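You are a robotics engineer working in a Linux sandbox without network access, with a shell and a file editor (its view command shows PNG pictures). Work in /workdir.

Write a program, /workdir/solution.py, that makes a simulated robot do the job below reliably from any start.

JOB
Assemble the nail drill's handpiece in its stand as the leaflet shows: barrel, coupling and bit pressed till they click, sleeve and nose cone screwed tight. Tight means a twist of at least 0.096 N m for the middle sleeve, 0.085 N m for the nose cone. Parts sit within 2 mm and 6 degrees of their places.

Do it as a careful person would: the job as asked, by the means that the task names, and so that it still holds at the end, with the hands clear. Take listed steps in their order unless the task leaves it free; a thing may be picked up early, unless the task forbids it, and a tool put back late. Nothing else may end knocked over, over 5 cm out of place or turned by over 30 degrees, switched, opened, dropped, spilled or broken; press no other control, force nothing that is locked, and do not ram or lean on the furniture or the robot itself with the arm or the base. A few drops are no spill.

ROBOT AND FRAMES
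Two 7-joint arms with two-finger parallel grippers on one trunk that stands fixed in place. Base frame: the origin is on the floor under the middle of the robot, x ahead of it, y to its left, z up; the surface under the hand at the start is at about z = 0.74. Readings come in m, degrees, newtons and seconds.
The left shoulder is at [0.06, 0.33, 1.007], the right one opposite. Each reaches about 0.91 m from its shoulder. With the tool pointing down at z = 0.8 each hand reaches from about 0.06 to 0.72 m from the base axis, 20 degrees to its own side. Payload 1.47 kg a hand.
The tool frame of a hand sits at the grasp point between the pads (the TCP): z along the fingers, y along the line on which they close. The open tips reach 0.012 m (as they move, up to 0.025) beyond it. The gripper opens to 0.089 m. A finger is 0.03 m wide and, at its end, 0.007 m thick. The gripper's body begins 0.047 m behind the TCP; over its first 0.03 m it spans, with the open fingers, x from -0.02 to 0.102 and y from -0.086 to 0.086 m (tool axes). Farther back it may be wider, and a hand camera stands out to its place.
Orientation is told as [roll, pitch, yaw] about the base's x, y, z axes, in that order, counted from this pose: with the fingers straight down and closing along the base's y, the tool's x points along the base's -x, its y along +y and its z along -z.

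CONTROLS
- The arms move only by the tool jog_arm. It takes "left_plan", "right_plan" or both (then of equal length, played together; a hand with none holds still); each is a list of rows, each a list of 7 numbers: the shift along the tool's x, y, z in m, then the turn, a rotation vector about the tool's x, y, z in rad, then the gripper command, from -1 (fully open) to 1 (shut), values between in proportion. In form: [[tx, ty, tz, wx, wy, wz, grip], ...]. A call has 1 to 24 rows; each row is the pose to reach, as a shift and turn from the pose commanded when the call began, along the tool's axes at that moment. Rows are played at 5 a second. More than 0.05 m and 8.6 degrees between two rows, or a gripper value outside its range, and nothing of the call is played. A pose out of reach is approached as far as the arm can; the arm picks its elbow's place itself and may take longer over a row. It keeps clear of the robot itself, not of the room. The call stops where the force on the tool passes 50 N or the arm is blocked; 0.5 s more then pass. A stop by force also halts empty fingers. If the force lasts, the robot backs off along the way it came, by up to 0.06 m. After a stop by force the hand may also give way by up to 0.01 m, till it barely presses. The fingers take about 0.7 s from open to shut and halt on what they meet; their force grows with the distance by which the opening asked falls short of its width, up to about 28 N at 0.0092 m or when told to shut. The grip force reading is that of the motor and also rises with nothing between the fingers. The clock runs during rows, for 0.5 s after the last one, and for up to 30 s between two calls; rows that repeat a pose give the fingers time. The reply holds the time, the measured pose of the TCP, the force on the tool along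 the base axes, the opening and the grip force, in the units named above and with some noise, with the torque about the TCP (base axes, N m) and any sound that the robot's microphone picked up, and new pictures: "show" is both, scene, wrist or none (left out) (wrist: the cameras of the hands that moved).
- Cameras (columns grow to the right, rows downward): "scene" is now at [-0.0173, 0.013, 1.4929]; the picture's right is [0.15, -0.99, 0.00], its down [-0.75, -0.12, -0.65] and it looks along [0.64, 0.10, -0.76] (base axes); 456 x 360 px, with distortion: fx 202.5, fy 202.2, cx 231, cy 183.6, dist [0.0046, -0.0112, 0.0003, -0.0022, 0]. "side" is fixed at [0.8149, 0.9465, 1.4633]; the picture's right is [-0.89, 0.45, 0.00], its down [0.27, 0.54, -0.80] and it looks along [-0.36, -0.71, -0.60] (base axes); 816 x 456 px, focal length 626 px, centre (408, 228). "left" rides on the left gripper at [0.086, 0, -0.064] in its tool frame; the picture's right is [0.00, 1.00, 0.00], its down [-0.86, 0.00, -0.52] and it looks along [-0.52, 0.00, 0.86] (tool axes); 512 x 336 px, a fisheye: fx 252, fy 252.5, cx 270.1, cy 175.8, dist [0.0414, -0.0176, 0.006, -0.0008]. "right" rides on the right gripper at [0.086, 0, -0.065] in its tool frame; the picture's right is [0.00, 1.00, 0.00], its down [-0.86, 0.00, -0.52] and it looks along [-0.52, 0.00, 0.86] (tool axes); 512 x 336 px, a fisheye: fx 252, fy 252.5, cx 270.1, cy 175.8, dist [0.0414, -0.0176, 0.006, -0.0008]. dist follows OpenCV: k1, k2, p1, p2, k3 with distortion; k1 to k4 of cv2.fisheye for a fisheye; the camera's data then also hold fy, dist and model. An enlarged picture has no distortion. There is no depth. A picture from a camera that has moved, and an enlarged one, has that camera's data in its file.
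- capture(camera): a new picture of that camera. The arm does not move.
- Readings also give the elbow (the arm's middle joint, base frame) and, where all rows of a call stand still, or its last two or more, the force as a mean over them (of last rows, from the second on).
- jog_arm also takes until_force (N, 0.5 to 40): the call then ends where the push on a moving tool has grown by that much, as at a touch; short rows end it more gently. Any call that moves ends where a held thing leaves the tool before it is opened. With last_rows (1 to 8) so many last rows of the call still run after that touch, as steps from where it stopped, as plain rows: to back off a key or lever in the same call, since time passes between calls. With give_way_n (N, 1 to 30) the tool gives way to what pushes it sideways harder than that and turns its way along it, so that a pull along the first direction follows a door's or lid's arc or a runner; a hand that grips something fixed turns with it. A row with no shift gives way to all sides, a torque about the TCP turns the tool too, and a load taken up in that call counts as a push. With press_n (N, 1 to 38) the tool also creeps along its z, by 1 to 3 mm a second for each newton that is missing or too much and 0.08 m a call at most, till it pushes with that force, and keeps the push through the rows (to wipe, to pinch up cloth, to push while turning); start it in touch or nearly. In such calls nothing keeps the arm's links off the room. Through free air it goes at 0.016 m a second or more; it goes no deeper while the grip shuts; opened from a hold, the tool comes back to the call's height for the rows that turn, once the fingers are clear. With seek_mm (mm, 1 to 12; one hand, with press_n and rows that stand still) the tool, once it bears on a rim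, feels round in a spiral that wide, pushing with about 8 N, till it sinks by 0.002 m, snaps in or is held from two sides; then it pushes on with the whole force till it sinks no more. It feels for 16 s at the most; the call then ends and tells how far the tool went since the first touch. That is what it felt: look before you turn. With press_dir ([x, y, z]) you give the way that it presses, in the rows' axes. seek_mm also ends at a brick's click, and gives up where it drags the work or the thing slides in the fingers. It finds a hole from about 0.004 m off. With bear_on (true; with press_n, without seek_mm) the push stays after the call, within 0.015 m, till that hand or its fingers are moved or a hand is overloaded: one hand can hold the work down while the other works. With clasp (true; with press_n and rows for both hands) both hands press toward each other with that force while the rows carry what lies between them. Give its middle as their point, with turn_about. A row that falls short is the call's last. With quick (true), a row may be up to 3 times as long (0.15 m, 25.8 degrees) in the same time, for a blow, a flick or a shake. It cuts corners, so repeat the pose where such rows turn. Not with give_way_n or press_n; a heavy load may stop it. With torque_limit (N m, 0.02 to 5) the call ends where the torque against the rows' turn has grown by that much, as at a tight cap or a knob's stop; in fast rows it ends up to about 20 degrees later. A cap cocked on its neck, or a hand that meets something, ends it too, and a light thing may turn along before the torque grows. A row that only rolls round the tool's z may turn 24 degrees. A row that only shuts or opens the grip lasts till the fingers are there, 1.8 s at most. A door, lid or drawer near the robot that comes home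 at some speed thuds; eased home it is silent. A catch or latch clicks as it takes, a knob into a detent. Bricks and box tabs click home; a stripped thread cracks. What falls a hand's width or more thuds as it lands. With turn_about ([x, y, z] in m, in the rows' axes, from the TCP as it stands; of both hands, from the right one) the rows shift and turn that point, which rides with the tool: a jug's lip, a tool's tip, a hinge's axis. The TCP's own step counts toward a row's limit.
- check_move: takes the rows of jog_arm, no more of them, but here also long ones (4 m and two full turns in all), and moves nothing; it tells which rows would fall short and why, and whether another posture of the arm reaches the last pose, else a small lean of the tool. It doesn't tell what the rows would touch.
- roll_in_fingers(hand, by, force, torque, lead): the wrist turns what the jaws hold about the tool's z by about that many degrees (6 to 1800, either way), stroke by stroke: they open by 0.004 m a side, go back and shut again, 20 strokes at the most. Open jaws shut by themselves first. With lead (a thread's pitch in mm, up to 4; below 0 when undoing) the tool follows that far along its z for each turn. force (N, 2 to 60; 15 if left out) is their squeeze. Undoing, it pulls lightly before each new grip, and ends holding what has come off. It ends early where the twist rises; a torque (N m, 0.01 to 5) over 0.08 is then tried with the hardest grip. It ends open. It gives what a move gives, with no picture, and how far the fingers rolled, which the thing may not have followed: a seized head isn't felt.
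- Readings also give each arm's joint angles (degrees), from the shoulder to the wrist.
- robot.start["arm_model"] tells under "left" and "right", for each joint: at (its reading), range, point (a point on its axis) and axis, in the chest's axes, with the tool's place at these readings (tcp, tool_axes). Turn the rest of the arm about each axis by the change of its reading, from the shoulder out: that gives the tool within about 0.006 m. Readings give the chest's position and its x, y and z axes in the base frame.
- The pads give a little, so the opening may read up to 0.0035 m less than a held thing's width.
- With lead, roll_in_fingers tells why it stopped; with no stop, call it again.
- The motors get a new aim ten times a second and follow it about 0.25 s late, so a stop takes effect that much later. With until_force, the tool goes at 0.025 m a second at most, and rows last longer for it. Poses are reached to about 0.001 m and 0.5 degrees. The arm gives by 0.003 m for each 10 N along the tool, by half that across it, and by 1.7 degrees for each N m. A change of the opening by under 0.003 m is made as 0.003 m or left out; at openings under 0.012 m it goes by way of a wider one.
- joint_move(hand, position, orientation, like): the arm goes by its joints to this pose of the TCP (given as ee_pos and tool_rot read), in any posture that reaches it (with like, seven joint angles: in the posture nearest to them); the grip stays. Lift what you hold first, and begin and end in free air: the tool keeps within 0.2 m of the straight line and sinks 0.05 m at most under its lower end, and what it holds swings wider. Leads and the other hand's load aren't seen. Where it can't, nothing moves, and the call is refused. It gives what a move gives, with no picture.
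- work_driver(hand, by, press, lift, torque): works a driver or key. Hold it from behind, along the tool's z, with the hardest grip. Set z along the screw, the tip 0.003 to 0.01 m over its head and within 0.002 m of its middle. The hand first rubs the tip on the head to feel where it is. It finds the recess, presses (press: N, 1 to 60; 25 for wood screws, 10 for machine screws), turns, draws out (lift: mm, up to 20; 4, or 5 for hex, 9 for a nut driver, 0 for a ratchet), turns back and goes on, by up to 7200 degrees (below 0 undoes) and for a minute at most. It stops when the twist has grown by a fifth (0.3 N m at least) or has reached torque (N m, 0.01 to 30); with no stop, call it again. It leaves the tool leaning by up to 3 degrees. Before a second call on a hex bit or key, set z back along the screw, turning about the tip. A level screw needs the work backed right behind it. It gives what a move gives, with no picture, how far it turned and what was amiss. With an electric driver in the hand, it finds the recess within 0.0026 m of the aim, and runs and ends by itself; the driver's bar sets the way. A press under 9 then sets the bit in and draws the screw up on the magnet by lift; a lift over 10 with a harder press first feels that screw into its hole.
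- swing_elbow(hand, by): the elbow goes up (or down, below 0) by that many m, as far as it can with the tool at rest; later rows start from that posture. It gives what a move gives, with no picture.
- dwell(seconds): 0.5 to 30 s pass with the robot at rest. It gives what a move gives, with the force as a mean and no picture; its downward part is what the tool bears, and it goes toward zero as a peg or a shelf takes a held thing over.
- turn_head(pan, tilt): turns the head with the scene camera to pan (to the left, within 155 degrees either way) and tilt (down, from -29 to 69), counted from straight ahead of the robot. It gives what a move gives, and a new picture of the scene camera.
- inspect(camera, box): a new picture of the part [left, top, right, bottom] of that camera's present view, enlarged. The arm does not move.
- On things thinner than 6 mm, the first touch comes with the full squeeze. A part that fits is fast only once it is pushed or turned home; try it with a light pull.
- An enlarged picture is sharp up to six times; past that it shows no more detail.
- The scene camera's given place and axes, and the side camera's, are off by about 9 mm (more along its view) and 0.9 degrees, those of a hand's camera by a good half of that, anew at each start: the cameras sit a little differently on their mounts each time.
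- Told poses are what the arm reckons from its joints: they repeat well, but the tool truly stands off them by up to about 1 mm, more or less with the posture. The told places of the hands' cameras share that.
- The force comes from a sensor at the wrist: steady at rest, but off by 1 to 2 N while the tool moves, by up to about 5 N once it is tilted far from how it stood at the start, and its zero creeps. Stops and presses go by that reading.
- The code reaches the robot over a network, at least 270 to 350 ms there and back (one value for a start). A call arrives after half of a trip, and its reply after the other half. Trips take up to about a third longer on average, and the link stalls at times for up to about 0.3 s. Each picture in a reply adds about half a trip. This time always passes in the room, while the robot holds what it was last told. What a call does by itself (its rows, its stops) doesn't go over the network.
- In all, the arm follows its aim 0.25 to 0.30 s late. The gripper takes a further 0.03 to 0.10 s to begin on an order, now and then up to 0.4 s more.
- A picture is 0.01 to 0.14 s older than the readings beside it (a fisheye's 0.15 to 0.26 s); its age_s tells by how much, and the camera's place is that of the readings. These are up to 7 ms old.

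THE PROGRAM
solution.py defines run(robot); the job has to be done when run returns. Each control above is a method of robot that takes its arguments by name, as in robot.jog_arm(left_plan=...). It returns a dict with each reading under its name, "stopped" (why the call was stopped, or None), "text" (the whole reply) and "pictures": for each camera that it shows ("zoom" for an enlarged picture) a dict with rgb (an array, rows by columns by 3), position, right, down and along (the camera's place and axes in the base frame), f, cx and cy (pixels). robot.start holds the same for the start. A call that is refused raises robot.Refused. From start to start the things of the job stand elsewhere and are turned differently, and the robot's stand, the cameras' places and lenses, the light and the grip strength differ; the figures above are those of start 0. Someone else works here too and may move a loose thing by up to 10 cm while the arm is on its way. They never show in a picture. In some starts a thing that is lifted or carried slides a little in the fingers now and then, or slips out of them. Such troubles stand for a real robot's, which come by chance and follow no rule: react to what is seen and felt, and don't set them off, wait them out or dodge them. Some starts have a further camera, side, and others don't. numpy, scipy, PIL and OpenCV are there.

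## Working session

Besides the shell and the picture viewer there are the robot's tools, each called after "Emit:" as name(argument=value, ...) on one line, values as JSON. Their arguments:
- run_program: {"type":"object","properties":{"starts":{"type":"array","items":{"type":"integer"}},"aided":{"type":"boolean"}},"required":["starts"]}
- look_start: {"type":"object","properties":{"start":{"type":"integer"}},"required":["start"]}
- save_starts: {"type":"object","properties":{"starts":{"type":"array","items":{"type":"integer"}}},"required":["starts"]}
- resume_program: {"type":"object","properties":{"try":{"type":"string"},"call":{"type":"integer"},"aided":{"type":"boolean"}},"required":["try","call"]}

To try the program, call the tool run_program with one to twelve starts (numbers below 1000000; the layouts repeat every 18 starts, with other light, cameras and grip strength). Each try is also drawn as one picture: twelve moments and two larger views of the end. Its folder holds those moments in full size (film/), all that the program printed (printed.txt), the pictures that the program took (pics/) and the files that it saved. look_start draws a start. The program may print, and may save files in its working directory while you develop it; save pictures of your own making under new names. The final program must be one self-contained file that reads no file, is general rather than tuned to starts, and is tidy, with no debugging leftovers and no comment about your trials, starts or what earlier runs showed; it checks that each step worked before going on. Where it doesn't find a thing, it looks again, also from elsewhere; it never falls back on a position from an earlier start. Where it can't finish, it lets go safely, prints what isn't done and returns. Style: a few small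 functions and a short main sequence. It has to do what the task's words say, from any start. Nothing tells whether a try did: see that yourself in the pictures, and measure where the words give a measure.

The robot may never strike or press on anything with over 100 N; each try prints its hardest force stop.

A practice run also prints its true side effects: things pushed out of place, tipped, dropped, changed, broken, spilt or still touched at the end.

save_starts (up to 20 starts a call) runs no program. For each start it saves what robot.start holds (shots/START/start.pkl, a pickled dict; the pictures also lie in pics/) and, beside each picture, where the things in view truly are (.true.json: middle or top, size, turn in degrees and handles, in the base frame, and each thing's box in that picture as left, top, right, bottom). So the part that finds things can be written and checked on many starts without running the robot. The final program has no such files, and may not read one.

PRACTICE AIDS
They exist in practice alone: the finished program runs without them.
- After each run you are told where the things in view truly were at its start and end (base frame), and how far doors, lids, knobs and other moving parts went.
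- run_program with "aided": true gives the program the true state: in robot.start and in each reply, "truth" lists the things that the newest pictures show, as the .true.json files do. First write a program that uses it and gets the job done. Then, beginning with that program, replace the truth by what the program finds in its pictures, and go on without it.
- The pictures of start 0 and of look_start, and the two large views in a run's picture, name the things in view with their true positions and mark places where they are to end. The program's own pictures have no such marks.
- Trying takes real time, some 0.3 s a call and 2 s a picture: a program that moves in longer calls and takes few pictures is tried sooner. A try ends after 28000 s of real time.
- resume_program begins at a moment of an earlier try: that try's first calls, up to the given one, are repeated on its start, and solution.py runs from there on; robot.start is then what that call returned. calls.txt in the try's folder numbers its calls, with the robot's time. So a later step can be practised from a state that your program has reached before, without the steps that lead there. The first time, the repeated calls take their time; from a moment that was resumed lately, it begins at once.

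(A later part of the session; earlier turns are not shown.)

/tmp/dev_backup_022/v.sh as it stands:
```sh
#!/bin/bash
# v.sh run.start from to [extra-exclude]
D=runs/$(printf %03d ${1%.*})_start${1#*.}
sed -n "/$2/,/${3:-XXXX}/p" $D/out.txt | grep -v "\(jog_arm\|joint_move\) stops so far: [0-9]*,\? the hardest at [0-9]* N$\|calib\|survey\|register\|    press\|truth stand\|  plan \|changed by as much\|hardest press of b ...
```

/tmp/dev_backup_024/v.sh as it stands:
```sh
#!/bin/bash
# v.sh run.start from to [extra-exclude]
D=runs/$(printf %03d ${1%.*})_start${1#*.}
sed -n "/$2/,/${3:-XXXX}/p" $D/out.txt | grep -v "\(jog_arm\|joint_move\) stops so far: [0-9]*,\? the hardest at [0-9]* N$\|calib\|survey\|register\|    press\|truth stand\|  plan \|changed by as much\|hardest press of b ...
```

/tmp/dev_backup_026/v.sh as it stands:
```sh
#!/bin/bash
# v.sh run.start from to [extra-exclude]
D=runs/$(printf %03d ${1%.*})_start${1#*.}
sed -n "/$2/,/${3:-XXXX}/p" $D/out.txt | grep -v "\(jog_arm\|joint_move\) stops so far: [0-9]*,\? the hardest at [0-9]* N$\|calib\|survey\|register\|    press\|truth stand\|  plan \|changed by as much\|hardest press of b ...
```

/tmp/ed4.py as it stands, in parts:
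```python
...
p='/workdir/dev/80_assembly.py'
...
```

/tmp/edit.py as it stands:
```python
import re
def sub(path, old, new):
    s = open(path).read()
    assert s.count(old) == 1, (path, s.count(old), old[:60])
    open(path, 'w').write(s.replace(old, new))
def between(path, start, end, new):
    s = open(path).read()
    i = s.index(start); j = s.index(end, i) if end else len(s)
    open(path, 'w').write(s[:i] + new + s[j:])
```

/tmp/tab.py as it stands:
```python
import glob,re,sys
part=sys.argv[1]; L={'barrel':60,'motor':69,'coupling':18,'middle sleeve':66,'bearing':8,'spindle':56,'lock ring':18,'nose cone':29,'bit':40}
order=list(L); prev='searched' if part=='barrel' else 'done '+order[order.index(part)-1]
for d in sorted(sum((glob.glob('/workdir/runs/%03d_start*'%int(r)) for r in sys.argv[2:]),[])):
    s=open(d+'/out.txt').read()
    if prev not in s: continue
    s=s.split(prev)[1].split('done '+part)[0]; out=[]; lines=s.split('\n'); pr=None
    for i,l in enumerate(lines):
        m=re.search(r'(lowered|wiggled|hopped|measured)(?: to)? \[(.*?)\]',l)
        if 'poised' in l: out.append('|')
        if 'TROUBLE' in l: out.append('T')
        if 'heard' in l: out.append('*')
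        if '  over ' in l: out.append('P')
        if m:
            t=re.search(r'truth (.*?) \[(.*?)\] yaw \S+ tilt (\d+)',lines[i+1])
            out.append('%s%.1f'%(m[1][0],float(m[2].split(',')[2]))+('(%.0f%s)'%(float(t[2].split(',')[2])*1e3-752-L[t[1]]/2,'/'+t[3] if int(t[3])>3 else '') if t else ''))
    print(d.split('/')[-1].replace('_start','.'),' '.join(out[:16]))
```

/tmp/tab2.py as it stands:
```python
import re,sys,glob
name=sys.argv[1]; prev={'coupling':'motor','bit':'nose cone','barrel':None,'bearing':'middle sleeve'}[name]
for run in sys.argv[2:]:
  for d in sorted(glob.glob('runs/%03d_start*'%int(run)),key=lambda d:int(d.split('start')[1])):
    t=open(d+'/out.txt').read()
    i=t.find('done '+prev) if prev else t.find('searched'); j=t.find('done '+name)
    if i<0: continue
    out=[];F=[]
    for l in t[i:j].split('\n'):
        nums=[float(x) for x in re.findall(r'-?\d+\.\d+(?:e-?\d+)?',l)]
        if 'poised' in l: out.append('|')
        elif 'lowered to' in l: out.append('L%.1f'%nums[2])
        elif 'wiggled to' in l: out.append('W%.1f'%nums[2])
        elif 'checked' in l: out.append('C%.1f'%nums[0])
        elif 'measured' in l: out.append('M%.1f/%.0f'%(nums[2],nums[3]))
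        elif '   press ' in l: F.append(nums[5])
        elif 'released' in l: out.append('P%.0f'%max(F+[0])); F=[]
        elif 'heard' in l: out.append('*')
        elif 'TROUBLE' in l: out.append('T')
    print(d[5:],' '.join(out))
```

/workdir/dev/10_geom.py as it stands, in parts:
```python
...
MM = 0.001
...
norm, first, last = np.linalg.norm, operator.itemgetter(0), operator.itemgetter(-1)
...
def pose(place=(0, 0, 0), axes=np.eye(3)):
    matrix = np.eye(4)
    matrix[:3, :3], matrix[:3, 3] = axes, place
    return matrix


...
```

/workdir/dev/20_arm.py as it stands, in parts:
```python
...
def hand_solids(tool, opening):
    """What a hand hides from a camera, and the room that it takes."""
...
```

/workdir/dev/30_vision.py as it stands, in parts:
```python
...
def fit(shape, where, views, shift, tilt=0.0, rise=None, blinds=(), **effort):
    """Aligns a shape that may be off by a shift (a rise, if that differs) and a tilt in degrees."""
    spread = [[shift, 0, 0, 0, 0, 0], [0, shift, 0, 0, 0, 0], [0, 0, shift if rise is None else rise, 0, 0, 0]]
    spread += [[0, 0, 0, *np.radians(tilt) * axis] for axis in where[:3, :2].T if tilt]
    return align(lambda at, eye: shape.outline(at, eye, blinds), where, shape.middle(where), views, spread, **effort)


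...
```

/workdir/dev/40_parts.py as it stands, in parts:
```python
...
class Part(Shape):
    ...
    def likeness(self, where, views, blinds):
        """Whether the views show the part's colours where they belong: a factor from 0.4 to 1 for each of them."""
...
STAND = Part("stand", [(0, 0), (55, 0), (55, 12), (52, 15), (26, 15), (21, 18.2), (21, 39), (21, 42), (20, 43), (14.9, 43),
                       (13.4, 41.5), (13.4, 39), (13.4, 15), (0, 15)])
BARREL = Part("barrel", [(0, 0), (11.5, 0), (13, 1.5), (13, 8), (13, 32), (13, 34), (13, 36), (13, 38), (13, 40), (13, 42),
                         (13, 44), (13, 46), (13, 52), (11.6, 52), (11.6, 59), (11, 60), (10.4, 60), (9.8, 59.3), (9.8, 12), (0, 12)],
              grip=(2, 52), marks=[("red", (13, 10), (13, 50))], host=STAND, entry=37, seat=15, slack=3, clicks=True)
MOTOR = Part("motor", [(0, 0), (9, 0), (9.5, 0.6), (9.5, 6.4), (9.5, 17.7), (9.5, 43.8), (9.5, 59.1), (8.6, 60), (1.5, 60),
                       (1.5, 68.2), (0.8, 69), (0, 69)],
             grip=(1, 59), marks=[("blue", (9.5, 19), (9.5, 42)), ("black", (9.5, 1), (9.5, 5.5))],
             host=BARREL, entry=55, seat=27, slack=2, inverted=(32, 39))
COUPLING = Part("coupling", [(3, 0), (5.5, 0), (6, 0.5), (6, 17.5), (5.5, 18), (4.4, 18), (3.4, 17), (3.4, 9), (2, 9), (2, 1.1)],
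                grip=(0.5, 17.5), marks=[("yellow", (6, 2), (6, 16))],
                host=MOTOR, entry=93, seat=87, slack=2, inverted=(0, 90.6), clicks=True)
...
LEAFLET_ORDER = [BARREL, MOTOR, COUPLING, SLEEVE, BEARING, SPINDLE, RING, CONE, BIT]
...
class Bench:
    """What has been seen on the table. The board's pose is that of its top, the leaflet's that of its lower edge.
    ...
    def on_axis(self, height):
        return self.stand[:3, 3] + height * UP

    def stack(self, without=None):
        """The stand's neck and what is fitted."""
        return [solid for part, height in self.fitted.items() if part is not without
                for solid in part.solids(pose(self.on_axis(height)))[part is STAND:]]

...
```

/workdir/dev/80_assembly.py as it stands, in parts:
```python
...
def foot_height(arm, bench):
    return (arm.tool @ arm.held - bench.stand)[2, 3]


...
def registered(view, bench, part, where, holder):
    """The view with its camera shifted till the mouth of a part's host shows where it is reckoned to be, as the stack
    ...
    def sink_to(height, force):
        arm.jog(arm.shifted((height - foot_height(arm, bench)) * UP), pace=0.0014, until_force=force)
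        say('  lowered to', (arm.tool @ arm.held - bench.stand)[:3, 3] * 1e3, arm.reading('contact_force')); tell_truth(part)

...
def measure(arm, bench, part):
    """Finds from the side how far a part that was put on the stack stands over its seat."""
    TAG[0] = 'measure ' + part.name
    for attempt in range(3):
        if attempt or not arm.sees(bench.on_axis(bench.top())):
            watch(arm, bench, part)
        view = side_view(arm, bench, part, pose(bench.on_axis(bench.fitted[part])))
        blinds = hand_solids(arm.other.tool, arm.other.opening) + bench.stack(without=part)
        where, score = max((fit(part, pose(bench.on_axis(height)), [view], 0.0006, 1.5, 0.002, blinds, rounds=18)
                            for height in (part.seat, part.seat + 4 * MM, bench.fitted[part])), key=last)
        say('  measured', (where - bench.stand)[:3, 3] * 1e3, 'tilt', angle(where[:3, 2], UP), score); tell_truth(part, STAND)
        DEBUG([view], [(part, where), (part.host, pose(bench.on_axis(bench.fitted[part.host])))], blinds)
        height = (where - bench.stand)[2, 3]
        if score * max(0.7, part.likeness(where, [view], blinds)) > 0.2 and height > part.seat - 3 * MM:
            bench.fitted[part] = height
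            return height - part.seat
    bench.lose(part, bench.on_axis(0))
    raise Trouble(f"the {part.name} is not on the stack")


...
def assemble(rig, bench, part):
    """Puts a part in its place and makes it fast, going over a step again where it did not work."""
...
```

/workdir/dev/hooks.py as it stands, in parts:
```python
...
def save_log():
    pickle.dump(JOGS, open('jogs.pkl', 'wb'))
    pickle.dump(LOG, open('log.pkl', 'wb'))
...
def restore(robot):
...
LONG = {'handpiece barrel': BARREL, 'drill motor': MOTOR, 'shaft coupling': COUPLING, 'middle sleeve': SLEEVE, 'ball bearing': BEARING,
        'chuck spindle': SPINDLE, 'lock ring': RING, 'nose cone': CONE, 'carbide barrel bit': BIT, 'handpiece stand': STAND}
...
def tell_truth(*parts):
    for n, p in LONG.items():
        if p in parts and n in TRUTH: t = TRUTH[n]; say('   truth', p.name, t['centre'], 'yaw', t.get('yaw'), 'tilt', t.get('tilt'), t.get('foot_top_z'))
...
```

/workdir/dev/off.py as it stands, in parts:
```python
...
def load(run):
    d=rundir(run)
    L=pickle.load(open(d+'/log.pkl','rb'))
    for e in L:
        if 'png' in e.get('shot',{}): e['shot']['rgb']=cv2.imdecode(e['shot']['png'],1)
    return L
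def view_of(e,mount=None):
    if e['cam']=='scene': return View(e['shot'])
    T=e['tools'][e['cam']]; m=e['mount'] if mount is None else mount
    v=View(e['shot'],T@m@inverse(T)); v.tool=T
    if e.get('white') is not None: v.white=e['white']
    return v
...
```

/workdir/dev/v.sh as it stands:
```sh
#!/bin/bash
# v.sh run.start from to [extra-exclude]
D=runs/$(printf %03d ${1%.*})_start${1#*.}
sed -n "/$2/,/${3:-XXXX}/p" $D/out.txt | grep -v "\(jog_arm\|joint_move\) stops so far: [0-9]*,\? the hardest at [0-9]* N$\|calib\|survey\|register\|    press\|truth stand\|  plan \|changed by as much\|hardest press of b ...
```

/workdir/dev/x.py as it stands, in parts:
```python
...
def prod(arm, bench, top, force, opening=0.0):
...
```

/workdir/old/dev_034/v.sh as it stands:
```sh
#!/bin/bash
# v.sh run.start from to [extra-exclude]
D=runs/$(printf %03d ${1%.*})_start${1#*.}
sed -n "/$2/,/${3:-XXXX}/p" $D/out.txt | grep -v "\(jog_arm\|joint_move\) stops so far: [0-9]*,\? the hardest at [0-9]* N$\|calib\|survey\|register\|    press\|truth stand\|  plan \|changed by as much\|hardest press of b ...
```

```bash
cd /workdir && sed -i "s/elif 'measured' in l:/elif ' measured [' in l:/" /tmp/tab2.py && python3 /tmp/tab2.py coupling 31 32 34 | tail -31;  python3 /tmp/tab2.py bit 32 34; grep -A12 "off centre \[-0.06" runs/034_start114/out.txt | cut -c1-150
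```

```text
031_start81 T | L92.9 L92.8 C93.3 L93.0 C93.6 L93.4 C94.4 M87.4/0 P44 M93.0/1 T P42 M93.0/3 T P43 M92.9/2 T | L94.2 W93.8 L93.8 C94.5 L94.4 C94.6 | L93.6 W93.5 L93.5 C94.6 | L93.8 W93.7 L93.3 C94.4 L94.7 C92.6 M94.2/2 P43 M92.9/3 T T P43 M86.9/1 T | L93.7 W93.6 L93.9 C94.6 | L93.5 W93.4 L93.1 C94.5 L94.2 C94.5 | L94.0 W93.8 L93.5 C94.6 | L93.5 W93.5 L93.8 C94.6 | L93.8 W93.7 L93.6 C94.6 T | L93.6 W93.6 L93.3 C93.2 L93.1 C94.3 L94.0 C94.3 M92.4/2 P44 M92.7/2 T P44 M93.8/2 T
031_start82 | L92.7 L91.6 C91.8 M91.8/0 * P18 M86.7/1
031_start83 | L94.9 W93.9 L92.8 C93.2 L93.1 C93.8 L93.4 C94.9 | L94.3 W94.1 L92.8 C93.3 L93.2 C93.8 L92.5 C94.9 | L94.5 W94.3 L93.5 C94.2 L93.2 C93.4 L92.5 C93.3 M92.0/1 * P28 M86.5/3
031_start84 | L92.3 L91.7 C92.8 M92.8/0 * P23 M86.7/2
031_start85 | L93.2 W93.2 L91.4 C91.5 M91.6/1 * P21 M86.6/3
031_start86 | L92.9 L91.4 C91.9 M92.0/2 * P19 M86.0/1
031_start88 | L93.9 W93.5 L91.7 C92.1 M92.1/1 * P25 M84.8/1
032_start90 | L94.0 W94.0 L92.9 C92.9 M92.9/1 * P24 M86.8/3
032_start91 | L93.0 L92.5 C93.2 L92.0 C92.1 M91.8/1 * P26 M86.7/3
032_start92 | L94.3 W94.2 L93.2 C94.4 L92.9 C93.5 L92.8 C92.3 M91.2/4 M91.8/2 * P28 M86.2/1
032_start93 | L92.8 L91.5 C93.1 L92.6 C92.7 M93.1/1 * P25 M86.2/1
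032_start94 T | L93.2 W93.0 L92.0 C93.2 L93.1 C93.0 L92.8 C93.4 M95.3/2 * P28 M86.8/2
032_start95 | L94.2 W93.3 L91.4 C92.1 M92.3/2 * P24 M86.5/2
032_start96 | L92.8 L91.3 C91.8 M91.8/2 * P18 M84.8/1
032_start98 | L93.2 W93.1 L91.1 C91.9 M91.8/1 * P25 M85.9/1
032_start99 | L92.7 L91.6 C92.3 M92.1/1 * P22 M86.4/2
032_start101 | L94.5 W94.3 L91.5 C91.6 M91.5/1 * P22 M86.6/4
032_start105 | L89.4 T | L93.2 W93.1 L91.3 C91.3 M91.2/0 * P17 M86.7/2
032_start107 | L94.0 W93.9 L92.9 C93.1 L92.7 C93.1 L93.0 C93.1 M95.0/3 * P27 M86.5/3
034_start108 | L93.5 W93.6 L91.8 C92.2 M92.3/2 * P26 M86.5/3
034_start109 | L93.6 W93.4 L91.3 C91.3 M91.1/0 * P18 M86.9/1
034_start110 | L93.3 W93.1 L90.9 C91.2 M91.5/2 * P21 M86.8/1
034_start111 | L93.3 W93.1 L91.2 C91.8 M91.9/1 * P26 M86.5/2
034_start112 | L92.9 L92.3 C92.7 M92.7/1 * P21 M86.8/1
034_start113 | L93.5 W93.2 L91.5 C91.7 M91.7/1 * P21 M86.5/2
034_start114 | L94.1 W93.9 L93.1 C93.2 L92.9 C93.2 L92.8 C93.5 M93.8/2 T T T | L94.1 W94.1 L92.8 C92.8 M86.2/0 T T T | L93.6 W93.7 L93.1 C93.4 L93.3 C93.1 L92.2 C86.5 M95.7/5 * P27 M85.4/3
034_start115 | L93.2 W92.9 L92.4 C92.7 M92.8/1 * P24 M86.1/1
034_start116 | L94.3 W86.0 T | L93.5 W92.9 L91.8 C92.6 M92.4/0 * P26 M86.2/1
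034_start117 | L93.4 W93.6 L91.9 C91.6 M91.4/1 * P20 M87.1/2
034_start118 | L93.4 W93.1 L92.2 C93.9 L92.9 C93.0 L92.2 C94.0 M95.2/0 * P24 M86.8/1
034_start119 T | L92.7 L92.2 C93.4 L91.8 C91.9 M92.5/1 * P25 M85.7/0
032_start90 | L146.1 * L141.0 M140.9/1
032_start91 | * L141.8 M142.1/1
032_start92 | L145.7 * L141.0 M140.1/1
032_start93 | L146.5 * L141.3 M141.4/1
032_start94 | L146.0 L142.6 M142.8/0 * P7 M141.0/0
032_start95 | L143.1 * L140.8 M140.8/1
032_start96 | L146.7 * L142.2 M141.8/1
032_start98 | L146.0 * L141.8 M140.5/1
032_start99 | L142.9 * L140.5 M141.1/0
032_start101 | L146.9 * L141.9 M142.0/1
032_start105 | L145.1 * L141.3 M140.8/1
032_start107 | L146.1 * L141.5 M141.7/1
034_start108 | L145.5 * L141.3 M141.0/0
034_start109 | L146.3 L144.9 M145.2/1 * P12 M141.1/1
034_start110 | L147.0 * L142.0 M141.9/0
034_start111 | L146.2 * L141.3 M141.0/1
034_start112 | L146.9 * L142.3 M141.2/1
034_start113 | L146.3 L145.0 M144.8/0 * P10 M140.7/1
034_start114 | L143.7 * L141.0 M140.8/1
034_start115 | * L143.8 M142.4/1
034_start116 | L143.9 L142.9 M142.6/0 * P3 M142.9/1
034_start117 | L146.5 * L142.7 M142.0/1
034_start118 | L142.8 * L140.7 M140.8/1
034_start119 | * L142.3 M142.1/1
2966   off centre [-0.0621, 0.1368] 0.3372
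2971     press [0.1586, 0.0062, 1.7654] [0.4, 0.6, 0.5] 10.9638
2973     press [0.4586, 0.2062, -1.1346] [-0.1, 1.1, 3.0] 8.0638
2977     press [0.2586, -0.2938, -1.6346] [-0.3, 1.2, 7.1] 7.5638
2981     press [0.6586, -0.1938, -2.7346] [1.0, 1.0, 9.6] 6.4638
2986     press [0.8586, -0.1938, -3.1346] [0.8, 0.7, 12.3] 6.0638
2990     press [0.8586, -0.4938, -3.5346] [0.3, 1.6, 17.1] 5.6638
2994     press [1.2586, -0.0938, -4.7346] [0.1, 2.0, 19.6] 4.4638
2998     press [1.1586, -0.1938, -5.2346] [-0.1, 2.9, 23.3] 3.9638
3002     press [0.9586, -0.1938, -5.5346] [0.3, 1.9, 26.9] 3.6638
3005   #647 jog_arm heard: snap
3005     press [-0.4414, -0.1938, -10.0346] [0.4, 2.0, 26.2] -0.8362
3012     released [6.4494, -1.4054, 20.32] [1.2586, -0.1938, 15.0654]
```

```bash
cd /workdir && python3 /tmp/tab2.py barrel 32 34; python3 /tmp/tab2.py bearing 32 34; python3 /tmp/tab.py "nose cone" 34; cat dev/off.py; cat /tmp/e105.py; cat res.sh
```

```text
032_start90 | L31.8 L24.7 M24.8/1 * P24 M14.8/0
032_start91 | L32.4 L28.5 M28.9/2 * P29 M15.1/1
032_start92 | L31.9 L24.3 M24.7/1 * P22 M14.8/1
032_start93 | L32.1 L24.5 M24.3/1 * P20 M15.1/1
032_start94 | L32.1 L24.7 M24.9/0 * P22 M15.0/1
032_start95 | L31.0 L23.6 M24.0/3 * P15 M15.8/1
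032_start96 | L31.8 L24.6 M24.7/0 * P24 M14.7/0
032_start98 | L29.9 L24.1 M24.5/2 * P18 M16.0/0
032_start99 | L31.8 L24.8 M24.5/0 * P20 M14.8/0
032_start101 | L32.8 L25.1 M24.7/2 * P26 M15.0/0
032_start105 | L32.1 L24.8 M25.0/1 * P24 M15.1/0
032_start107 | L32.2 L24.8 M24.8/1 * P24 M15.0/0
034_start108 | L32.4 L24.7 M25.0/1 * P28 M15.1/1
034_start109 | L31.3 L23.7 M23.9/1 * P16 M15.1/1
034_start110 T | L31.5 L24.3 M24.5/1 * P20 M16.0/1
034_start111 | L32.1 L24.8 M24.9/1 * P23 M15.1/1
034_start112 | L31.5 L24.2 M24.2/1 * P18 M15.0/1
034_start113 T | L32.9 L27.5 M27.4/1 * P25 M14.7/1
034_start114 | L32.4 L24.9 M24.7/1 * P20 M14.8/1
034_start115 T | L32.2 L24.5 M24.9/2 * P23 M15.0/2
034_start116 | L29.2 L24.6 M24.7/2 * P15 M15.2/1
034_start117 | L32.5 L28.0 M28.2/1 * P30 M14.9/0
034_start118 | L32.1 L25.2 M24.9/1 * P21 M15.2/1
034_start119 | L31.2 L24.3 M24.3/0 * P16 M15.0/1
032_start90 | L132.0 W131.9 L131.8 M132.3/3 P35 M130.1/0
032_start91 | L132.5 W132.4 L132.0 M132.7/2 P36 M130.0/1
032_start92 | L132.7 W132.5 L132.0 M132.3/2 P35 M129.8/0
032_start93 | L132.5 W132.4 L132.0 M132.1/1 P36 M130.0/1
032_start94 | L132.9 W132.4 L131.8 M132.5/2 P35 M129.8/1
032_start95 | L130.3 L130.1 M130.1/0 P35 M130.0/1
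032_start96 | L131.8 W131.7 L130.4 M131.8/1 P36 M129.8/0
032_start98 | L131.7 L131.4 M132.2/3 P36 M130.0/0
032_start99 | L132.4 W132.3 L131.2 M132.1/2 P37 M129.8/1
032_start101 | L132.8 W132.6 L131.8 M132.2/3 P37 M130.0/0
032_start105 | L133.0 W132.9 L131.9 M131.2/3 M135.3/5 T | L131.3 L130.6 M130.2/1 P36 M130.0/1
032_start107 | L129.7 L129.4 M130.2/1 P36 M130.1/0
034_start108 | L132.8 W132.6 L131.1 M131.5/2 P34 M130.2/0
034_start109 | L132.6 W132.4 L131.3 M131.6/1 P36 M130.1/1
034_start110 | L132.6 W132.5 L131.5 M132.2/0 P35 M130.5/3
034_start111 | L132.0 W131.9 L131.6 M132.2/3 P34 M131.0/2
034_start112 | L133.2 W132.5 L129.8 M130.7/2 P35 M130.1/1
034_start113 | L130.3 L130.1 M130.1/0 P35 M129.9/1
034_start114 | L132.5 W132.3 L132.1 M132.3/2 P37 M129.9/0
034_start115 | L132.9 W129.8 L129.8 M130.3/0 P36 M133.2/5 T P44 M130.0/0
034_start116 | L131.7 W131.3 L130.4 M131.7/2 P36 M129.9/0
034_start117 | L129.9 L129.4 M130.0/1 P35 M130.0/0
034_start118 | L132.1 W131.9 L131.2 M131.7/2 P35 M130.1/0
034_start119 | L132.4 W132.4 L132.2 M132.2/2 P35 M129.8/0
034.108 | l128.7(130) m128.8(130) P m125.4(126)
034.109 | l128.9(130) m129.1(130) P m125.0(126)
034.110 | l129.0(130) m128.7(130) P m124.7(126)
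034.111 | l129.1(130) m129.0(130) P m125.3(126)
034.112 | l129.8(130) m129.0(130) P m124.5(126)
034.113 | l129.2(130) m128.9(130) P m124.3(126)
034.114 | l129.2(130) m128.7(130) P m125.1(126)
034.115 | l129.5(130) m128.9(130) P m125.4(126)
034.116 | l129.0(130) m128.9(130) P m124.9(126)
034.117 | l129.0(130) m129.0(130) P m125.1(126)
034.118 | l129.6(130) m128.9(130) P m125.2(126)
034.119 | l128.9(130) m129.1(130) P m124.8(126)
import sys,glob,pickle,time,os
os.environ["OMP_NUM_THREADS"]=os.environ["OPENBLAS_NUM_THREADS"]="1"
NOLOG=1
def say(*a): print(*[np.round(x,4).tolist() if isinstance(x,(np.ndarray,float)) else x for x in a])
for _f in sorted(glob.glob('/workdir/dev/[1-8][0-9]_*.py')): exec(compile(open(_f).read(),_f,'exec'))
np.set_printoptions(precision=4,suppress=True,linewidth=200)
def rundir(run):
    r,_,st=str(run).partition('.')
    return glob.glob(f'/workdir/runs/{int(r):03d}_start{st or "*"}')[0]
def load(run):
    d=rundir(run)
    L=pickle.load(open(d+'/log.pkl','rb'))
    for e in L:
        if 'png' in e.get('shot',{}): e['shot']['rgb']=cv2.imdecode(e['shot']['png'],1)
    return L
def view_of(e,mount=None):
    if e['cam']=='scene': return View(e['shot'])
    T=e['tools'][e['cam']]; m=e['mount'] if mount is None else mount
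    v=View(e['shot'],T@m@inverse(T)); v.tool=T
    if e.get('white') is not None: v.white=e['white']
    return v
def draw(v,items,scale=1,crop=None,col=(0,255,0)):
    im=cv2.resize(v.rgb.astype(np.uint8),None,fx=scale,fy=scale,interpolation=cv2.INTER_CUBIC).copy()
    for pts in items:
        if len(pts)==0: continue
        for u in (v.pixels(pts)+0.5)*scale-0.5:
            if 0<=u[0]<im.shape[1]-1 and 0<=u[1]<im.shape[0]-1: im[int(round(u[1])),int(round(u[0]))]=col
    return im
def sheet(ims,cols,path='/tmp/a.png'):
    h=max(i.shape[0] for i in ims);w=max(i.shape[1] for i in ims)
    S=np.zeros((h*((len(ims)+cols-1)//cols),w*cols,3),np.uint8)
    for k,i in enumerate(ims): S[k//cols*h:k//cols*h+i.shape[0],k%cols*w:k%cols*w+i.shape[1]]=i
    cv2.imwrite(path,S[...,::-1])
def circle_map(pairs,rs,zs,half=None):
    "pairs: (view, where)"
    out=0
    for v,W in pairs:
        loc=apply(inverse(W),v.eye); f=np.arctan2(loc[1],loc[0])
        a=f+(np.linspace(-1.45,1.45,40) if half else np.linspace(0,2*np.pi,72,endpoint=False))
        Z,R,A=np.meshgrid(zs,rs,a,indexing='ij')
        P=np.stack([R*np.cos(A),R*np.sin(A),Z],-1).reshape(len(zs),-1,3); Q=np.stack([R*np.cos(A+1e-3),R*np.sin(A+1e-3),Z],-1).reshape(len(zs),-1,3)
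        u=v.pixels(apply(W,P)); d=unit(v.pixels(apply(W,Q))-u+1e-12)
        E=sample(v.edges(0),u); s=E[...,0]*(d[...,1]**2-d[...,0]**2)-2*E[...,1]*d[...,0]*d[...,1]
        out=out+s.reshape(len(zs),len(rs),-1).mean(2)
    return out/len(pairs)
def peaks(M,rs,zs,n=14,thr=0.1):
    D=cv2.dilate(M.astype(np.float32),np.ones((7,7))); i,j=np.where((M.astype(np.float32)>=D)&(M>thr)); o=np.argsort(-M[i,j])[:n]
    return sorted([(round(float(rs[j[k]])*1e3,2),round(float(zs[i[k]])*1e3,2),round(float(M[i[k],j[k]]),2)) for k in o],key=lambda t:t[1])
def score(S,W,v,count=700,blur=0):
    P,D=S.outline(W,v.eye,count=count)
    return (Match(v,P,D,W[:3,3]).sums(np.zeros((1,6)))[0],len(P)) if len(P) else (0,0)
def refine_profile(make,params,pairs,fixed=(),iters=4,steps=(0.8,0.4,0.2,0.1),shift=0.0008,tilt=0.5):
    "make(params)->section"
    params=dict(params)
    def total(p):
        S=Shape(*make(**p)); r=np.array([score(S,W,v) for v,W in pairs]); return r[:,0].sum()/r[:,1].sum()
    for it in range(iters):
        S=Shape(*make(**params)); pairs[:]=[(v,fit(S,W,[v],shift,tilt,rounds=18,tries=500)[0]) for v,W in pairs]
        best=total(params)
        for k in params:
            if k in fixed: continue
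            for st in steps[min(it,len(steps)-2):]:
                for sg in (1,-1):
                    p=dict(params); p[k]=round(p[k]+sg*st,3); s=total(p)
                    if s>best: best,params=s,p; break
    print(round(best,3),make(**params))
    return params
def state(run,call):
    global STATE
    d=rundir(run)
    STATE=open(glob.glob(f'{d}/cp_{call if isinstance(call,str) else "%03d_"%call}*')[0]).read()
    return restore(None)
_say=say
exec(compile(open('/workdir/dev/hooks.py').read(),'hooks','exec'))
say=_say

def bench_of(L):
    b=Bench(); ok=read_scene(view_of(L[0]),b); assert ok
    return b

def saved_bench(n):
    b=Bench(); b.table,b.stand,b.board,b.leaflet,c=pickle.load(open(f'/tmp/b{n}.pkl','rb')); b.clutter=[Solid(w,*h) for w,h in c]; return b
def whites(L,b):
    W={}
    for e in L:
        if e['tag']=='calib': W.setdefault(e['cam'],[]).append(unit(np.median(view_of(e).colours(apply(b.stand,rings([(0.035,0.015),(0.045,0.015)],40))),0))*3**.5)
    W={k:np.median(v,0) for k,v in W.items()}
    for e in L: e['white']=W.get(e['cam'])
    return W
def run(robot):
    rig, bench, _ = restore(robot)
    try:
        part = CONE
        for rep in range(3):
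            arm = fetch(rig, bench, part)
            TAG[0] = 'insert ' + part.name
            drop = bench.drop(part)
            goals = docks_at(bench.on_axis(part.seat + drop)) @ inverse(arm.held)
            far = arm.chain.postures(pose(-drop * UP) @ goals, bench.solids())[1] == np.inf
            arm.reach(goals, bench.solids() + [bench.layer(drop)], sprawl(arm, goals) + 9 * far, room=MM)
            for _ in range(3):
                line_up(arm, bench, part)
                say('RESULT', lower(arm, bench, part))
                arm.jog(arm.shifted((bench.top() + 8 * MM - foot_height(arm, bench)) * UP), pace=0.005)
            free_hands(rig, bench, part)
    except Exception:
        say(traceback.format_exc())
    save_log()
#!/bin/bash
# res.sh run start checkpoint expfile
D=runs/$(printf %03d $1)_start$2; echo "STATE = '$(cat $D/cp_$(printf %03d $3)_*)'" > /tmp/state.py
cat dev/[1-8][0-9]_*.py dev/hooks.py /tmp/state.py "${@:4}" > solution.py; basename $D
```

```bash
cd /workdir && cat > /tmp/lk.py <<'EOF'
exec(open('/workdir/dev/off.py').read())
def say(*a): pass
byname={p.name:p for p in LEAFLET_ORDER}; longname={v:k for k,v in LONG.items()}
class H: pass
R=[]
for d in sorted(glob.glob('/workdir/runs/03[24]_start*'))[int(sys.argv[1])::2]:
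    L=pickle.load(open(d+'/log.pkl','rb'))
    for e in L:
        if not e['tag'].startswith('measure'): continue
        part=byname[e['tag'][8:]]; e['shot']['rgb']=cv2.imdecode(e['shot']['png'],1)
        bench=Bench(); bench.stand=e['note']['stand']
        bench.fitted={STAND:0,**{p:p.seat for p in LEAFLET_ORDER[:LEAFLET_ORDER.index(part)+1]}}
        t=np.array(e['truth'][longname[part]]['centre'])-bench.stand[:3,3]; there=norm(t[:2])<0.01
        other={'left':'right','right':'left'}[e['cam']]; h=H(); h.tool=e['tools'][other]; h.opening=e['widths'][other]
        height=t[2]-part.length/2 if there else part.entry
        try: view=registered(view_of(e),bench,part,pose(bench.on_axis(height)),h)
        except Trouble: continue
        blinds=hand_solids(h.tool,h.opening)+bench.stack(without=part)
        where,score=max((fit(part,pose(bench.on_axis(z)),[view],0.0006,1.5,0.002,blinds,rounds=18) for z in (part.seat,height)),key=last)
        R.append((d[-12:],e['n'],part.name,there,score,part.likeness(where,[view],blinds)))
pickle.dump(R,open('/tmp/lk%s.pkl'%sys.argv[1],'wb'))
EOF
(timeout 560 python3 /tmp/lk.py 0 & timeout 560 python3 /tmp/lk.py 1; wait); python3 - <<'EOF'
import pickle,numpy as np
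R=sum((pickle.load(open('/tmp/lk%d.pkl'%i,'rb')) for i in (0,1)),[])
for n in dict.fromkeys(r[2] for r in R):
    A=np.array([r[4:] for r in R if r[2]==n and r[3]])
    print('%-14s'%n,len(A),'score',np.percentile(A[:,0],[0,10,50]).round(2),'like',np.percentile(A[:,1],[0,10,50]).round(2),'prod',np.percentile(A.prod(1),[0,5,10,50]).round(2))
print([r for r in R if not r[3]])
EOF
```

```text
barrel         48 score [0.37 0.42 0.47] like [1. 1. 1.] prod [0.37 0.41 0.42 0.47]
motor          25 score [0.31 0.35 0.41] like [0.49 0.64 0.64] prod [0.15 0.21 0.23 0.26]
coupling       49 score [0.26 0.48 0.53] like [0.76 1.   1.  ] prod [0.2  0.45 0.48 0.53]
middle sleeve  48 score [0.36 0.47 0.5 ] like [1. 1. 1.] prod [0.36 0.42 0.47 0.5 ]
bearing        51 score [0.25 0.37 0.42] like [0.42 0.8  0.8 ] prod [0.2  0.25 0.3  0.39]
spindle        24 score [0.31 0.4  0.52] like [1. 1. 1.] prod [0.31 0.37 0.4  0.52]
lock ring      24 score [0.36 0.4  0.48] like [1. 1. 1.] prod [0.36 0.37 0.4  0.48]
nose cone      48 score [0.27 0.34 0.43] like [1. 1. 1.] prod [0.27 0.29 0.34 0.43]
bit            28 score [0.44 0.46 0.52] like [1. 1. 1.] prod [0.44 0.45 0.46 0.52]
[('034_start114', 310, 'coupling', np.False_, 0.32683998074694587, np.float64(0.4363636363636364)), ('034_start114', 493, 'coupling', np.False_, 0.29469581041753595, np.float64(0.4363636363636364))]
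```

```bash
cd /workdir && cat > /tmp/p2.py <<'EOF'
exec(open('/tmp/edit.py').read())
f='/workdir/dev/80_assembly.py'
sub(f,'''    for _ in range(3):
        if part.snug and arm.rig.clicks == clicks and foot_height(arm, bench) < mouth:
            sink_to(part.seat - 7 * MM, 12)
''','''    for force in (18, 22, 26) if part is COUPLING else (12, 12, 15):
        if part.snug and arm.rig.clicks == clicks and foot_height(arm, bench) < mouth:
            sink_to(part.seat - 7 * MM, force)
''')
sub(f,'''score * max(0.7, part.likeness(where, [view], blinds)) > 0.2 and''','''score > 0.23 and part.likeness(where, [view], blinds) > 0.55 and''')
EOF
python3 /tmp/p2.py; cat > /tmp/ec.py <<'EOF'
def run(robot):
    rig, bench, _ = restore(robot)
    try:
        say('RESULT', assemble(rig, bench, COUPLING)); tell_truth(COUPLING, MOTOR, BARREL, STAND)
    except Exception:
        say(traceback.format_exc())
    save_log()
EOF
ls runs/034_start114/cp*motor* runs/032_start{92,94,107}/cp*motor* runs/029_start57/cp*motor* runs/034_start109/cp*motor*; ./res.sh 34 114 225 /tmp/ec.py
```

```text
runs/029_start57/cp_212_done_motor.txt
runs/032_start107/cp_241_done_motor.txt
runs/032_start92/cp_229_done_motor.txt
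runs/032_start94/cp_212_done_motor.txt
runs/034_start109/cp_209_done_motor.txt
runs/034_start114/cp_225_done_motor.txt
034_start114
```

Emit:
resume_program(try="034_start114", call=225, aided=true)

```text
start 114: the program ran to its end; ended at 771 s after 90 calls; force stops 0; side effects: none; picture: runs/035_start114/film.png
truly, at the start (base frame, m): handpiece stand middle [0.602, 0.1, 0.772], turned -90.0 degrees; drill motor middle [0.685, 0.341, 0.783], turned -26.0 degrees; ball bearing middle [0.642, 0.0, 0.76], turned -90.0 degrees; chuck spindle middle [0.642, -0.065, 0.777], turned -90.0 degrees; lock ring middle [0.509, 0.005, 0.758], turned -91.0 degrees; handpiece barrel middle [0.597, 0.369, 0.762], turned 13.0 degrees; shaft coupling middle [0.715, 0.08, 0.746], turned 26.0 degrees; middle sleeve middle [0.716, 0.167, 0.754], turned 14.0 degrees; nose cone middle [0.726, -0.145, 0.751], turned -40.0 degrees; carbide barrel bit middle [0.556, -0.1, 0.769], turned -90.0 degrees; pink t-shirt middle [0.699, -0.317, 0.784], its own corners (two of the hem, then the upper outer ends) [[0.605, -0.325, 0.743], [0.709, -0.299, 0.742], [0.618, -0.446, 0.752], [0.63, -0.258, 0.741]], the middle of its top edge [0.809, -0.349, 0.745], 12% lying open; handpiece lesson board middle [0.592, 0.1, 0.755], turned -90.0 degrees
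truly, at the end (base frame, m): handpiece stand middle [0.602, 0.1, 0.772], turned -90.0 degrees; drill motor middle [0.602, 0.1, 0.813], turned -77.0 degrees; ball bearing middle [0.642, 0.0, 0.76], turned -90.0 degrees; chuck spindle middle [0.642, -0.065, 0.777], turned -90.0 degrees; lock ring middle [0.509, 0.005, 0.758], turned -91.0 degrees; handpiece barrel middle [0.602, 0.1, 0.797], turned 123.0 degrees; shaft coupling middle [0.602, 0.1, 0.848], turned 82.0 degrees; middle sleeve middle [0.716, 0.167, 0.754], turned 14.0 degrees; nose cone middle [0.726, -0.145, 0.751], turned -40.0 degrees; carbide barrel bit middle [0.556, -0.1, 0.769], turned -90.0 degrees; handpiece lesson board middle [0.592, 0.1, 0.755], turned -90.0 degrees; leaflet middle [0.853, 0.142, 0.873], turned -93.0 degrees; pink t-shirt middle [0.699, -0.317, 0.784], its own corners (two of the hem, then the upper outer ends) [[0.605, -0.325, 0.743], [0.709, -0.299, 0.742], [0.618, -0.446, 0.752], [0.63, -0.258, 0.741]], the middle of its top edge [0.809, -0.349, 0.745], 12% lying open
```

```bash
cd /workdir && W=150 dev/v.sh 35.114 "direct" | head -40;  ./res.sh 32 92 229 /tmp/ec.py
```

```text
grasp left 0.021 [[-0.017 1.0 0.0] [0.0 -0.022 0.021]] direct
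last look 0.606 [0.464 0.378 -0.762] 0.222
at grasp [-0.306 -0.115 -0.039] [-0.2 -0.1 0.4] None
closed 0.012 28.0 [0.0 0.0 0.5]
lifted 0.012 [0.0 0.2 -0.3]
foot [0.025 0.009 -0.050] 0.486
foot [-0.023 0.063 0.093] 0.371
held [1.246 -0.027 0.779] tilt 1.000 score [0.4 0.4 0.4 0.4] off [0.821 0.394]
poised [-0.212 0.009 98.0] [-0.4 0.0 0.1]
lowered to [0.688 -0.080 93.7] [-0.3 0.0 0.3]
truth coupling [0.602 0.101 0.855] yaw 82.0 tilt 1 [0.846 0.864]
wiggled to [0.849 -0.367 93.7] [-1.0 0.5 4.2]
truth coupling [0.602 0.1 0.855] yaw 82.0 tilt 1 [0.846 0.864]
lowered to [2.335 -1.454 91.6] [-1.7 0.8 1.5]
truth coupling [0.603 0.1 0.853] yaw 82.0 tilt 2 [0.843 0.862]
held [-2.146 1.439 0.149] tilt 2.420 score [0.51 0.51 0.51 0.51] off [0.189 -0.015]
checked 91.7
truth coupling [0.603 0.1 0.853] yaw 82.0 tilt 2 [0.843 0.862]
measured [0.265 -0.590 91.8] tilt 2.382 0.648
truth coupling [0.603 0.1 0.853] yaw 82.0 tilt 2 [0.844 0.862]
over left [0.482 -1.44 0.921] 1.676 0.354 -35.4 [240.0 0.0]
off centre [0.479 -0.587] 0.287
#310 jog_arm heard: snap
released [4.692 -2.172 20.3] [0.235 -0.219 19.0]
measured [-0.578 -1.014 86.1] tilt 0.908 0.518
truth coupling [0.602 0.1 0.848] yaw 82.0 tilt 0 [0.839 0.856]
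RESULT True
truth barrel [0.602 0.1 0.797] yaw 123.0 tilt 0 [0.767 0.827]
truth motor [0.602 0.1 0.813] yaw -77.0 tilt 0 [0.779 0.848]
truth coupling [0.602 0.1 0.848] yaw 82.0 tilt 0 [0.839 0.856]
032_start92
```

Emit:
resume_program(try="032_start92", call=229, aided=true)

```text
start 92: the program ran to its end; ended at 2450 s after 733 calls; force stops 0; side effects: none; picture: runs/036_start92/film.png
truly, at the start (base frame, m): handpiece stand middle [0.602, 0.0, 0.772], turned -90.0 degrees; drill motor middle [0.619, 0.225, 0.783], turned -112.0 degrees; ball bearing middle [0.642, -0.1, 0.76], turned -90.0 degrees; chuck spindle middle [0.642, -0.165, 0.777], turned -90.0 degrees; lock ring middle [0.508, -0.165, 0.758], turned 18.0 degrees; handpiece barrel middle [0.631, 0.323, 0.753], turned -16.0 degrees; shaft coupling middle [0.705, 0.022, 0.749], turned 15.0 degrees; middle sleeve middle [0.71, 0.077, 0.753], turned 11.0 degrees; nose cone middle [0.51, -0.017, 0.763], turned 140.0 degrees; carbide barrel bit middle [0.556, -0.2, 0.769], turned -90.0 degrees; handpiece lesson board middle [0.592, 0.0, 0.755], turned -90.0 degrees; pink t-shirt middle [0.699, -0.417, 0.784], its own corners (two of the hem, then the upper outer ends) [[0.605, -0.425, 0.743], [0.709, -0.399, 0.742], [0.618, -0.546, 0.752], [0.63, -0.358, 0.741]], the middle of its top edge [0.809, -0.449, 0.745], 12% lying open
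truly, at the end (base frame, m): handpiece stand middle [0.602, 0.0, 0.772], turned -90.0 degrees; drill motor middle [0.601, -0.001, 0.814], turned 179.0 degrees; ball bearing middle [0.642, -0.1, 0.76], turned -90.0 degrees; chuck spindle middle [0.642, -0.165, 0.777], turned -90.0 degrees; lock ring middle [0.508, -0.165, 0.758], turned 18.0 degrees; handpiece barrel middle [0.602, -0.001, 0.797], turned 85.0 degrees; shaft coupling middle [0.692, 0.059, 0.758], turned -73.0 degrees; middle sleeve middle [0.709, 0.077, 0.753], turned 7.0 degrees; nose cone middle [0.51, -0.017, 0.763], turned 140.0 degrees; carbide barrel bit middle [0.556, -0.2, 0.769], turned -90.0 degrees; pink t-shirt middle [0.699, -0.417, 0.784], its own corners (two of the hem, then the upper outer ends) [[0.605, -0.425, 0.743], [0.709, -0.399, 0.742], [0.618, -0.546, 0.752], [0.63, -0.358, 0.741]], the middle of its top edge [0.809, -0.449, 0.745], 12% lying open
truly, parts that move: red desk lamp lower arm turns from -35 (shut) to 35 (open) degrees: 0 at the start, 0 to 0 on the way, 0 at the end; red desk lamp swivel turns from -150 (shut) to 150 (open) degrees: -0 at the start, -0 to -0 on the way, -0 at the end; television remote next button slides from 0 (shut) to 2 (open) mm: -0 at the start, -0 to -0 on the way, -0 at the end
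Trouble: the coupling is not on the stack.
Trouble: the coupling was not found.
```

```bash
cd /workdir && W=150 dev/v.sh 36.92 "direct" | head -40;  ./res.sh 29 57 212 /tmp/ec.py
```

```text
grasp right 0.021 [[0.103 0.064 -0.993] [-0.001 -0.001 0.036]] direct
last look 0.369 [-0.501 3.092 -0.641] 2.304
at grasp [-0.076 -0.469 0.567] [-0.1 -0.1 -0.1] None
closed 0.011 28.0 [-0.1 -0.1 0.0]
lifted 0.011 [0.0 -0.2 -0.6]
foot [-0.077 0.027 0.029] 0.448
foot [-0.031 -0.184 0.556] 0.260
held [-0.806 -1.008 -3.639] tilt 3.218 score [0.32 0.33 0.33 0.33] off [-0.703 -0.874]
poised [0.619 -0.529 97.2] [-0.2 -0.1 -0.4]
lowered to [0.519 0.071 93.1] [-0.1 -0.2 0.4]
truth coupling [0.602 -0.001 0.855] yaw -9.0 tilt 0 [0.846 0.864]
wiggled to [0.610 0.267 92.8] [0.5 0.5 3.1]
truth coupling [0.602 -0.001 0.855] yaw -9.0 tilt 1 [0.846 0.864]
lowered to [3.499 2.158 91.0] [-2.3 -0.6 16.4]
truth coupling [0.604 0.001 0.853] yaw -11.0 tilt 3 [0.844 0.863]
held [-2.851 -0.851 1.593] tilt 5.220 score [0.4 0.45 0.45 0.45] off [-2.032 -0.284]
checked 93.3
truth coupling [0.601 -0.001 0.854] yaw -11.0 tilt 4 [0.845 0.864]
lowered to [1.225 1.693 91.5] [-0.5 0.9 15.7]
truth coupling [0.604 0.0 0.853] yaw -16.0 tilt 11 [0.843 0.863]
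held [2.687 -1.185 0.318] tilt 10.3 score [0.26 0.4 0.4 0.4] off [0.855 -1.670]
checked 92.6
truth coupling [0.601 -0.002 0.854] yaw -18.0 tilt 11 [0.844 0.865]
measured [0.227 0.619 85.8] tilt 3.794 0.115
truth coupling [0.692 0.059 0.758] yaw -73.0 tilt 0 [0.749 0.767]
measured [-0.910 -0.538 93.0] tilt 1.01 0.044
truth coupling [0.692 0.059 0.758] yaw -73.0 tilt 0 [0.749 0.767]
measured [-0.223 0.424 85.4] tilt 2.083 0.136
truth coupling [0.692 0.059 0.758] yaw -73.0 tilt 0 [0.749 0.767]
TROUBLE the coupling is not on the stack
truth coupling [0.692 0.059 0.758] yaw -73.0 tilt 0 [0.749 0.767]
examine right [0.601 -0.000 0.781] nose cone 0.256
#308 found nose cone 0.09 alt 0.04 flip 0.09 err 69.1 tilt 92/0 [0.575 -0.001 0.779] [-0.02 1.0 -0.04]
examine left [0.691 0.054 0.757] spindle 0.419
#318 found spindle 0.25 alt 0.29 flip 0.20 err 208.1 tilt 101/0 [0.694 0.036 0.762] [-0.07 0.98 -0.2]
examine left [0.505 0.016 0.757] nose cone 0.180
#326 found coupling 0.18 alt 0.16 flip 0.18 err 185.9 tilt 148/0 [0.515 0.001 0.758] [-0.51 -0.1 -0.85]
examine left [0.505 0.065 0.757] nose cone 0.199
#332 found nose cone 0.12 alt 0.12 flip 0.08 err 85.6 tilt 111/0 [0.518 0.068 0.766] [0.93 0.01 -0.36]
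examine right [0.505 -0.055 0.757] nose cone 0.208
029_start57
```

Emit:
resume_program(try="029_start57", call=212, aided=true)

```text
start 57: the program ran to its end; ended at 674 s after 67 calls; force stops 0; side effects: none; picture: runs/037_start57/film.png
truly, at the start (base frame, m): handpiece stand middle [0.596, 0.09, 0.772], turned -17.0 degrees; drill motor middle [0.667, 0.329, 0.783], turned 143.0 degrees; ball bearing middle [0.642, -0.05, 0.76], turned -90.0 degrees; chuck spindle middle [0.642, -0.115, 0.777], turned -90.0 degrees; lock ring middle [0.583, -0.238, 0.754], turned 37.0 degrees; handpiece barrel middle [0.544, 0.398, 0.753], turned 150.0 degrees; shaft coupling middle [0.601, 0.273, 0.755], turned 90.0 degrees; middle sleeve middle [0.737, 0.113, 0.753], turned 14.0 degrees; nose cone middle [0.674, -0.182, 0.763], turned 34.0 degrees; carbide barrel bit middle [0.556, -0.15, 0.769], turned -90.0 degrees; pink t-shirt middle [0.699, -0.367, 0.784], its own corners (two of the hem, then the upper outer ends) [[0.605, -0.375, 0.743], [0.709, -0.349, 0.742], [0.618, -0.496, 0.752], [0.63, -0.308, 0.741]], the middle of its top edge [0.809, -0.399, 0.745], 12% lying open; handpiece lesson board middle [0.592, 0.05, 0.755], turned -90.0 degrees
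truly, at the end (base frame, m): handpiece stand middle [0.596, 0.09, 0.772], turned -17.0 degrees; drill motor middle [0.596, 0.09, 0.813], turned 150.0 degrees; ball bearing middle [0.642, -0.05, 0.76], turned -90.0 degrees; chuck spindle middle [0.642, -0.115, 0.777], turned -90.0 degrees; lock ring middle [0.583, -0.239, 0.754], turned 38.0 degrees; handpiece barrel middle [0.596, 0.09, 0.797], turned 75.0 degrees; shaft coupling middle [0.596, 0.09, 0.848], turned 168.0 degrees; middle sleeve middle [0.737, 0.113, 0.753], turned 14.0 degrees; nose cone middle [0.674, -0.182, 0.763], turned 34.0 degrees; carbide barrel bit middle [0.556, -0.15, 0.769], turned -90.0 degrees; handpiece lesson board middle [0.592, 0.05, 0.755], turned -90.0 degrees; leaflet middle [0.855, -0.004, 0.873], turned -89.0 degrees; pink t-shirt middle [0.699, -0.367, 0.784], its own corners (two of the hem, then the upper outer ends) [[0.605, -0.375, 0.743], [0.709, -0.349, 0.742], [0.618, -0.496, 0.752], [0.63, -0.308, 0.741]], the middle of its top edge [0.809, -0.399, 0.745], 12% lying open
```

```bash
cd /workdir && W=150 dev/v.sh 37.57 "direct" | head -40;  ./res.sh 34 109 209 /tmp/ec.py
```

```text
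grasp left 0.021 [[-0.017 0.985 -0.174] [0.0 -0.022 0.021]] direct
last look 0.639 [0.708 0.038 -0.287] 2.492
at grasp [0.012 -0.571 -0.137] [0.6 0.4 -0.2] None
closed 0.011 28.1 [-0.7 0.5 1.0]
lifted 0.011 [-0.5 0.5 0.0]
foot [0.005 0.001 -0.005] 0.61
foot [-0.023 0.041 0.07] 0.391
held [-0.127 -0.561 -0.229] tilt 0.658 score [0.49 0.49 0.49 0.49] off [0.432 -0.625]
poised [-0.087 0.274 97.9] [-0.5 0.4 0.5]
lowered to [0.028 0.288 94.1] [0.5 0.2 1.7]
truth coupling [0.595 0.091 0.856] yaw 168.0 tilt 1 [0.847 0.865]
wiggled to [0.183 -0.514 93.6] [-0.1 -0.7 4.2]
truth coupling [0.595 0.09 0.855] yaw 168.0 tilt 1 [0.846 0.864]
lowered to [2.608 -1.543 90.9] [-3.7 1.2 20.4]
truth coupling [0.598 0.089 0.853] yaw 168.0 tilt 3 [0.843 0.862]
held [-0.067 0.018 0.863] tilt 1.637 score [0.48 0.48 0.48 0.48] off [0.161 -0.193]
checked 91.7
truth coupling [0.595 0.09 0.853] yaw 168.0 tilt 1 [0.844 0.862]
measured [-0.008 -0.237 91.8] tilt 1.291 0.592
truth coupling [0.595 0.09 0.853] yaw 168.0 tilt 1 [0.844 0.862]
over left [-0.652 0.659 -0.975] 1.134 0.534 -4.1 [210.0 0.0]
off centre [0.072 0.049] 0.385
#274 jog_arm heard: snap
released [4.881 -2.686 19.9] [0.461 0.229 18.7]
measured [-0.149 -0.561 86.5] tilt 1.870 0.500
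truth coupling [0.596 0.09 0.848] yaw 168.0 tilt 1 [0.839 0.857]
RESULT True
truth barrel [0.596 0.09 0.797] yaw 75.0 tilt 0 [0.767 0.827]
truth motor [0.596 0.09 0.813] yaw 150.0 tilt 0 [0.779 0.848]
truth coupling [0.596 0.09 0.848] yaw 168.0 tilt 1 [0.839 0.857]
034_start109
```

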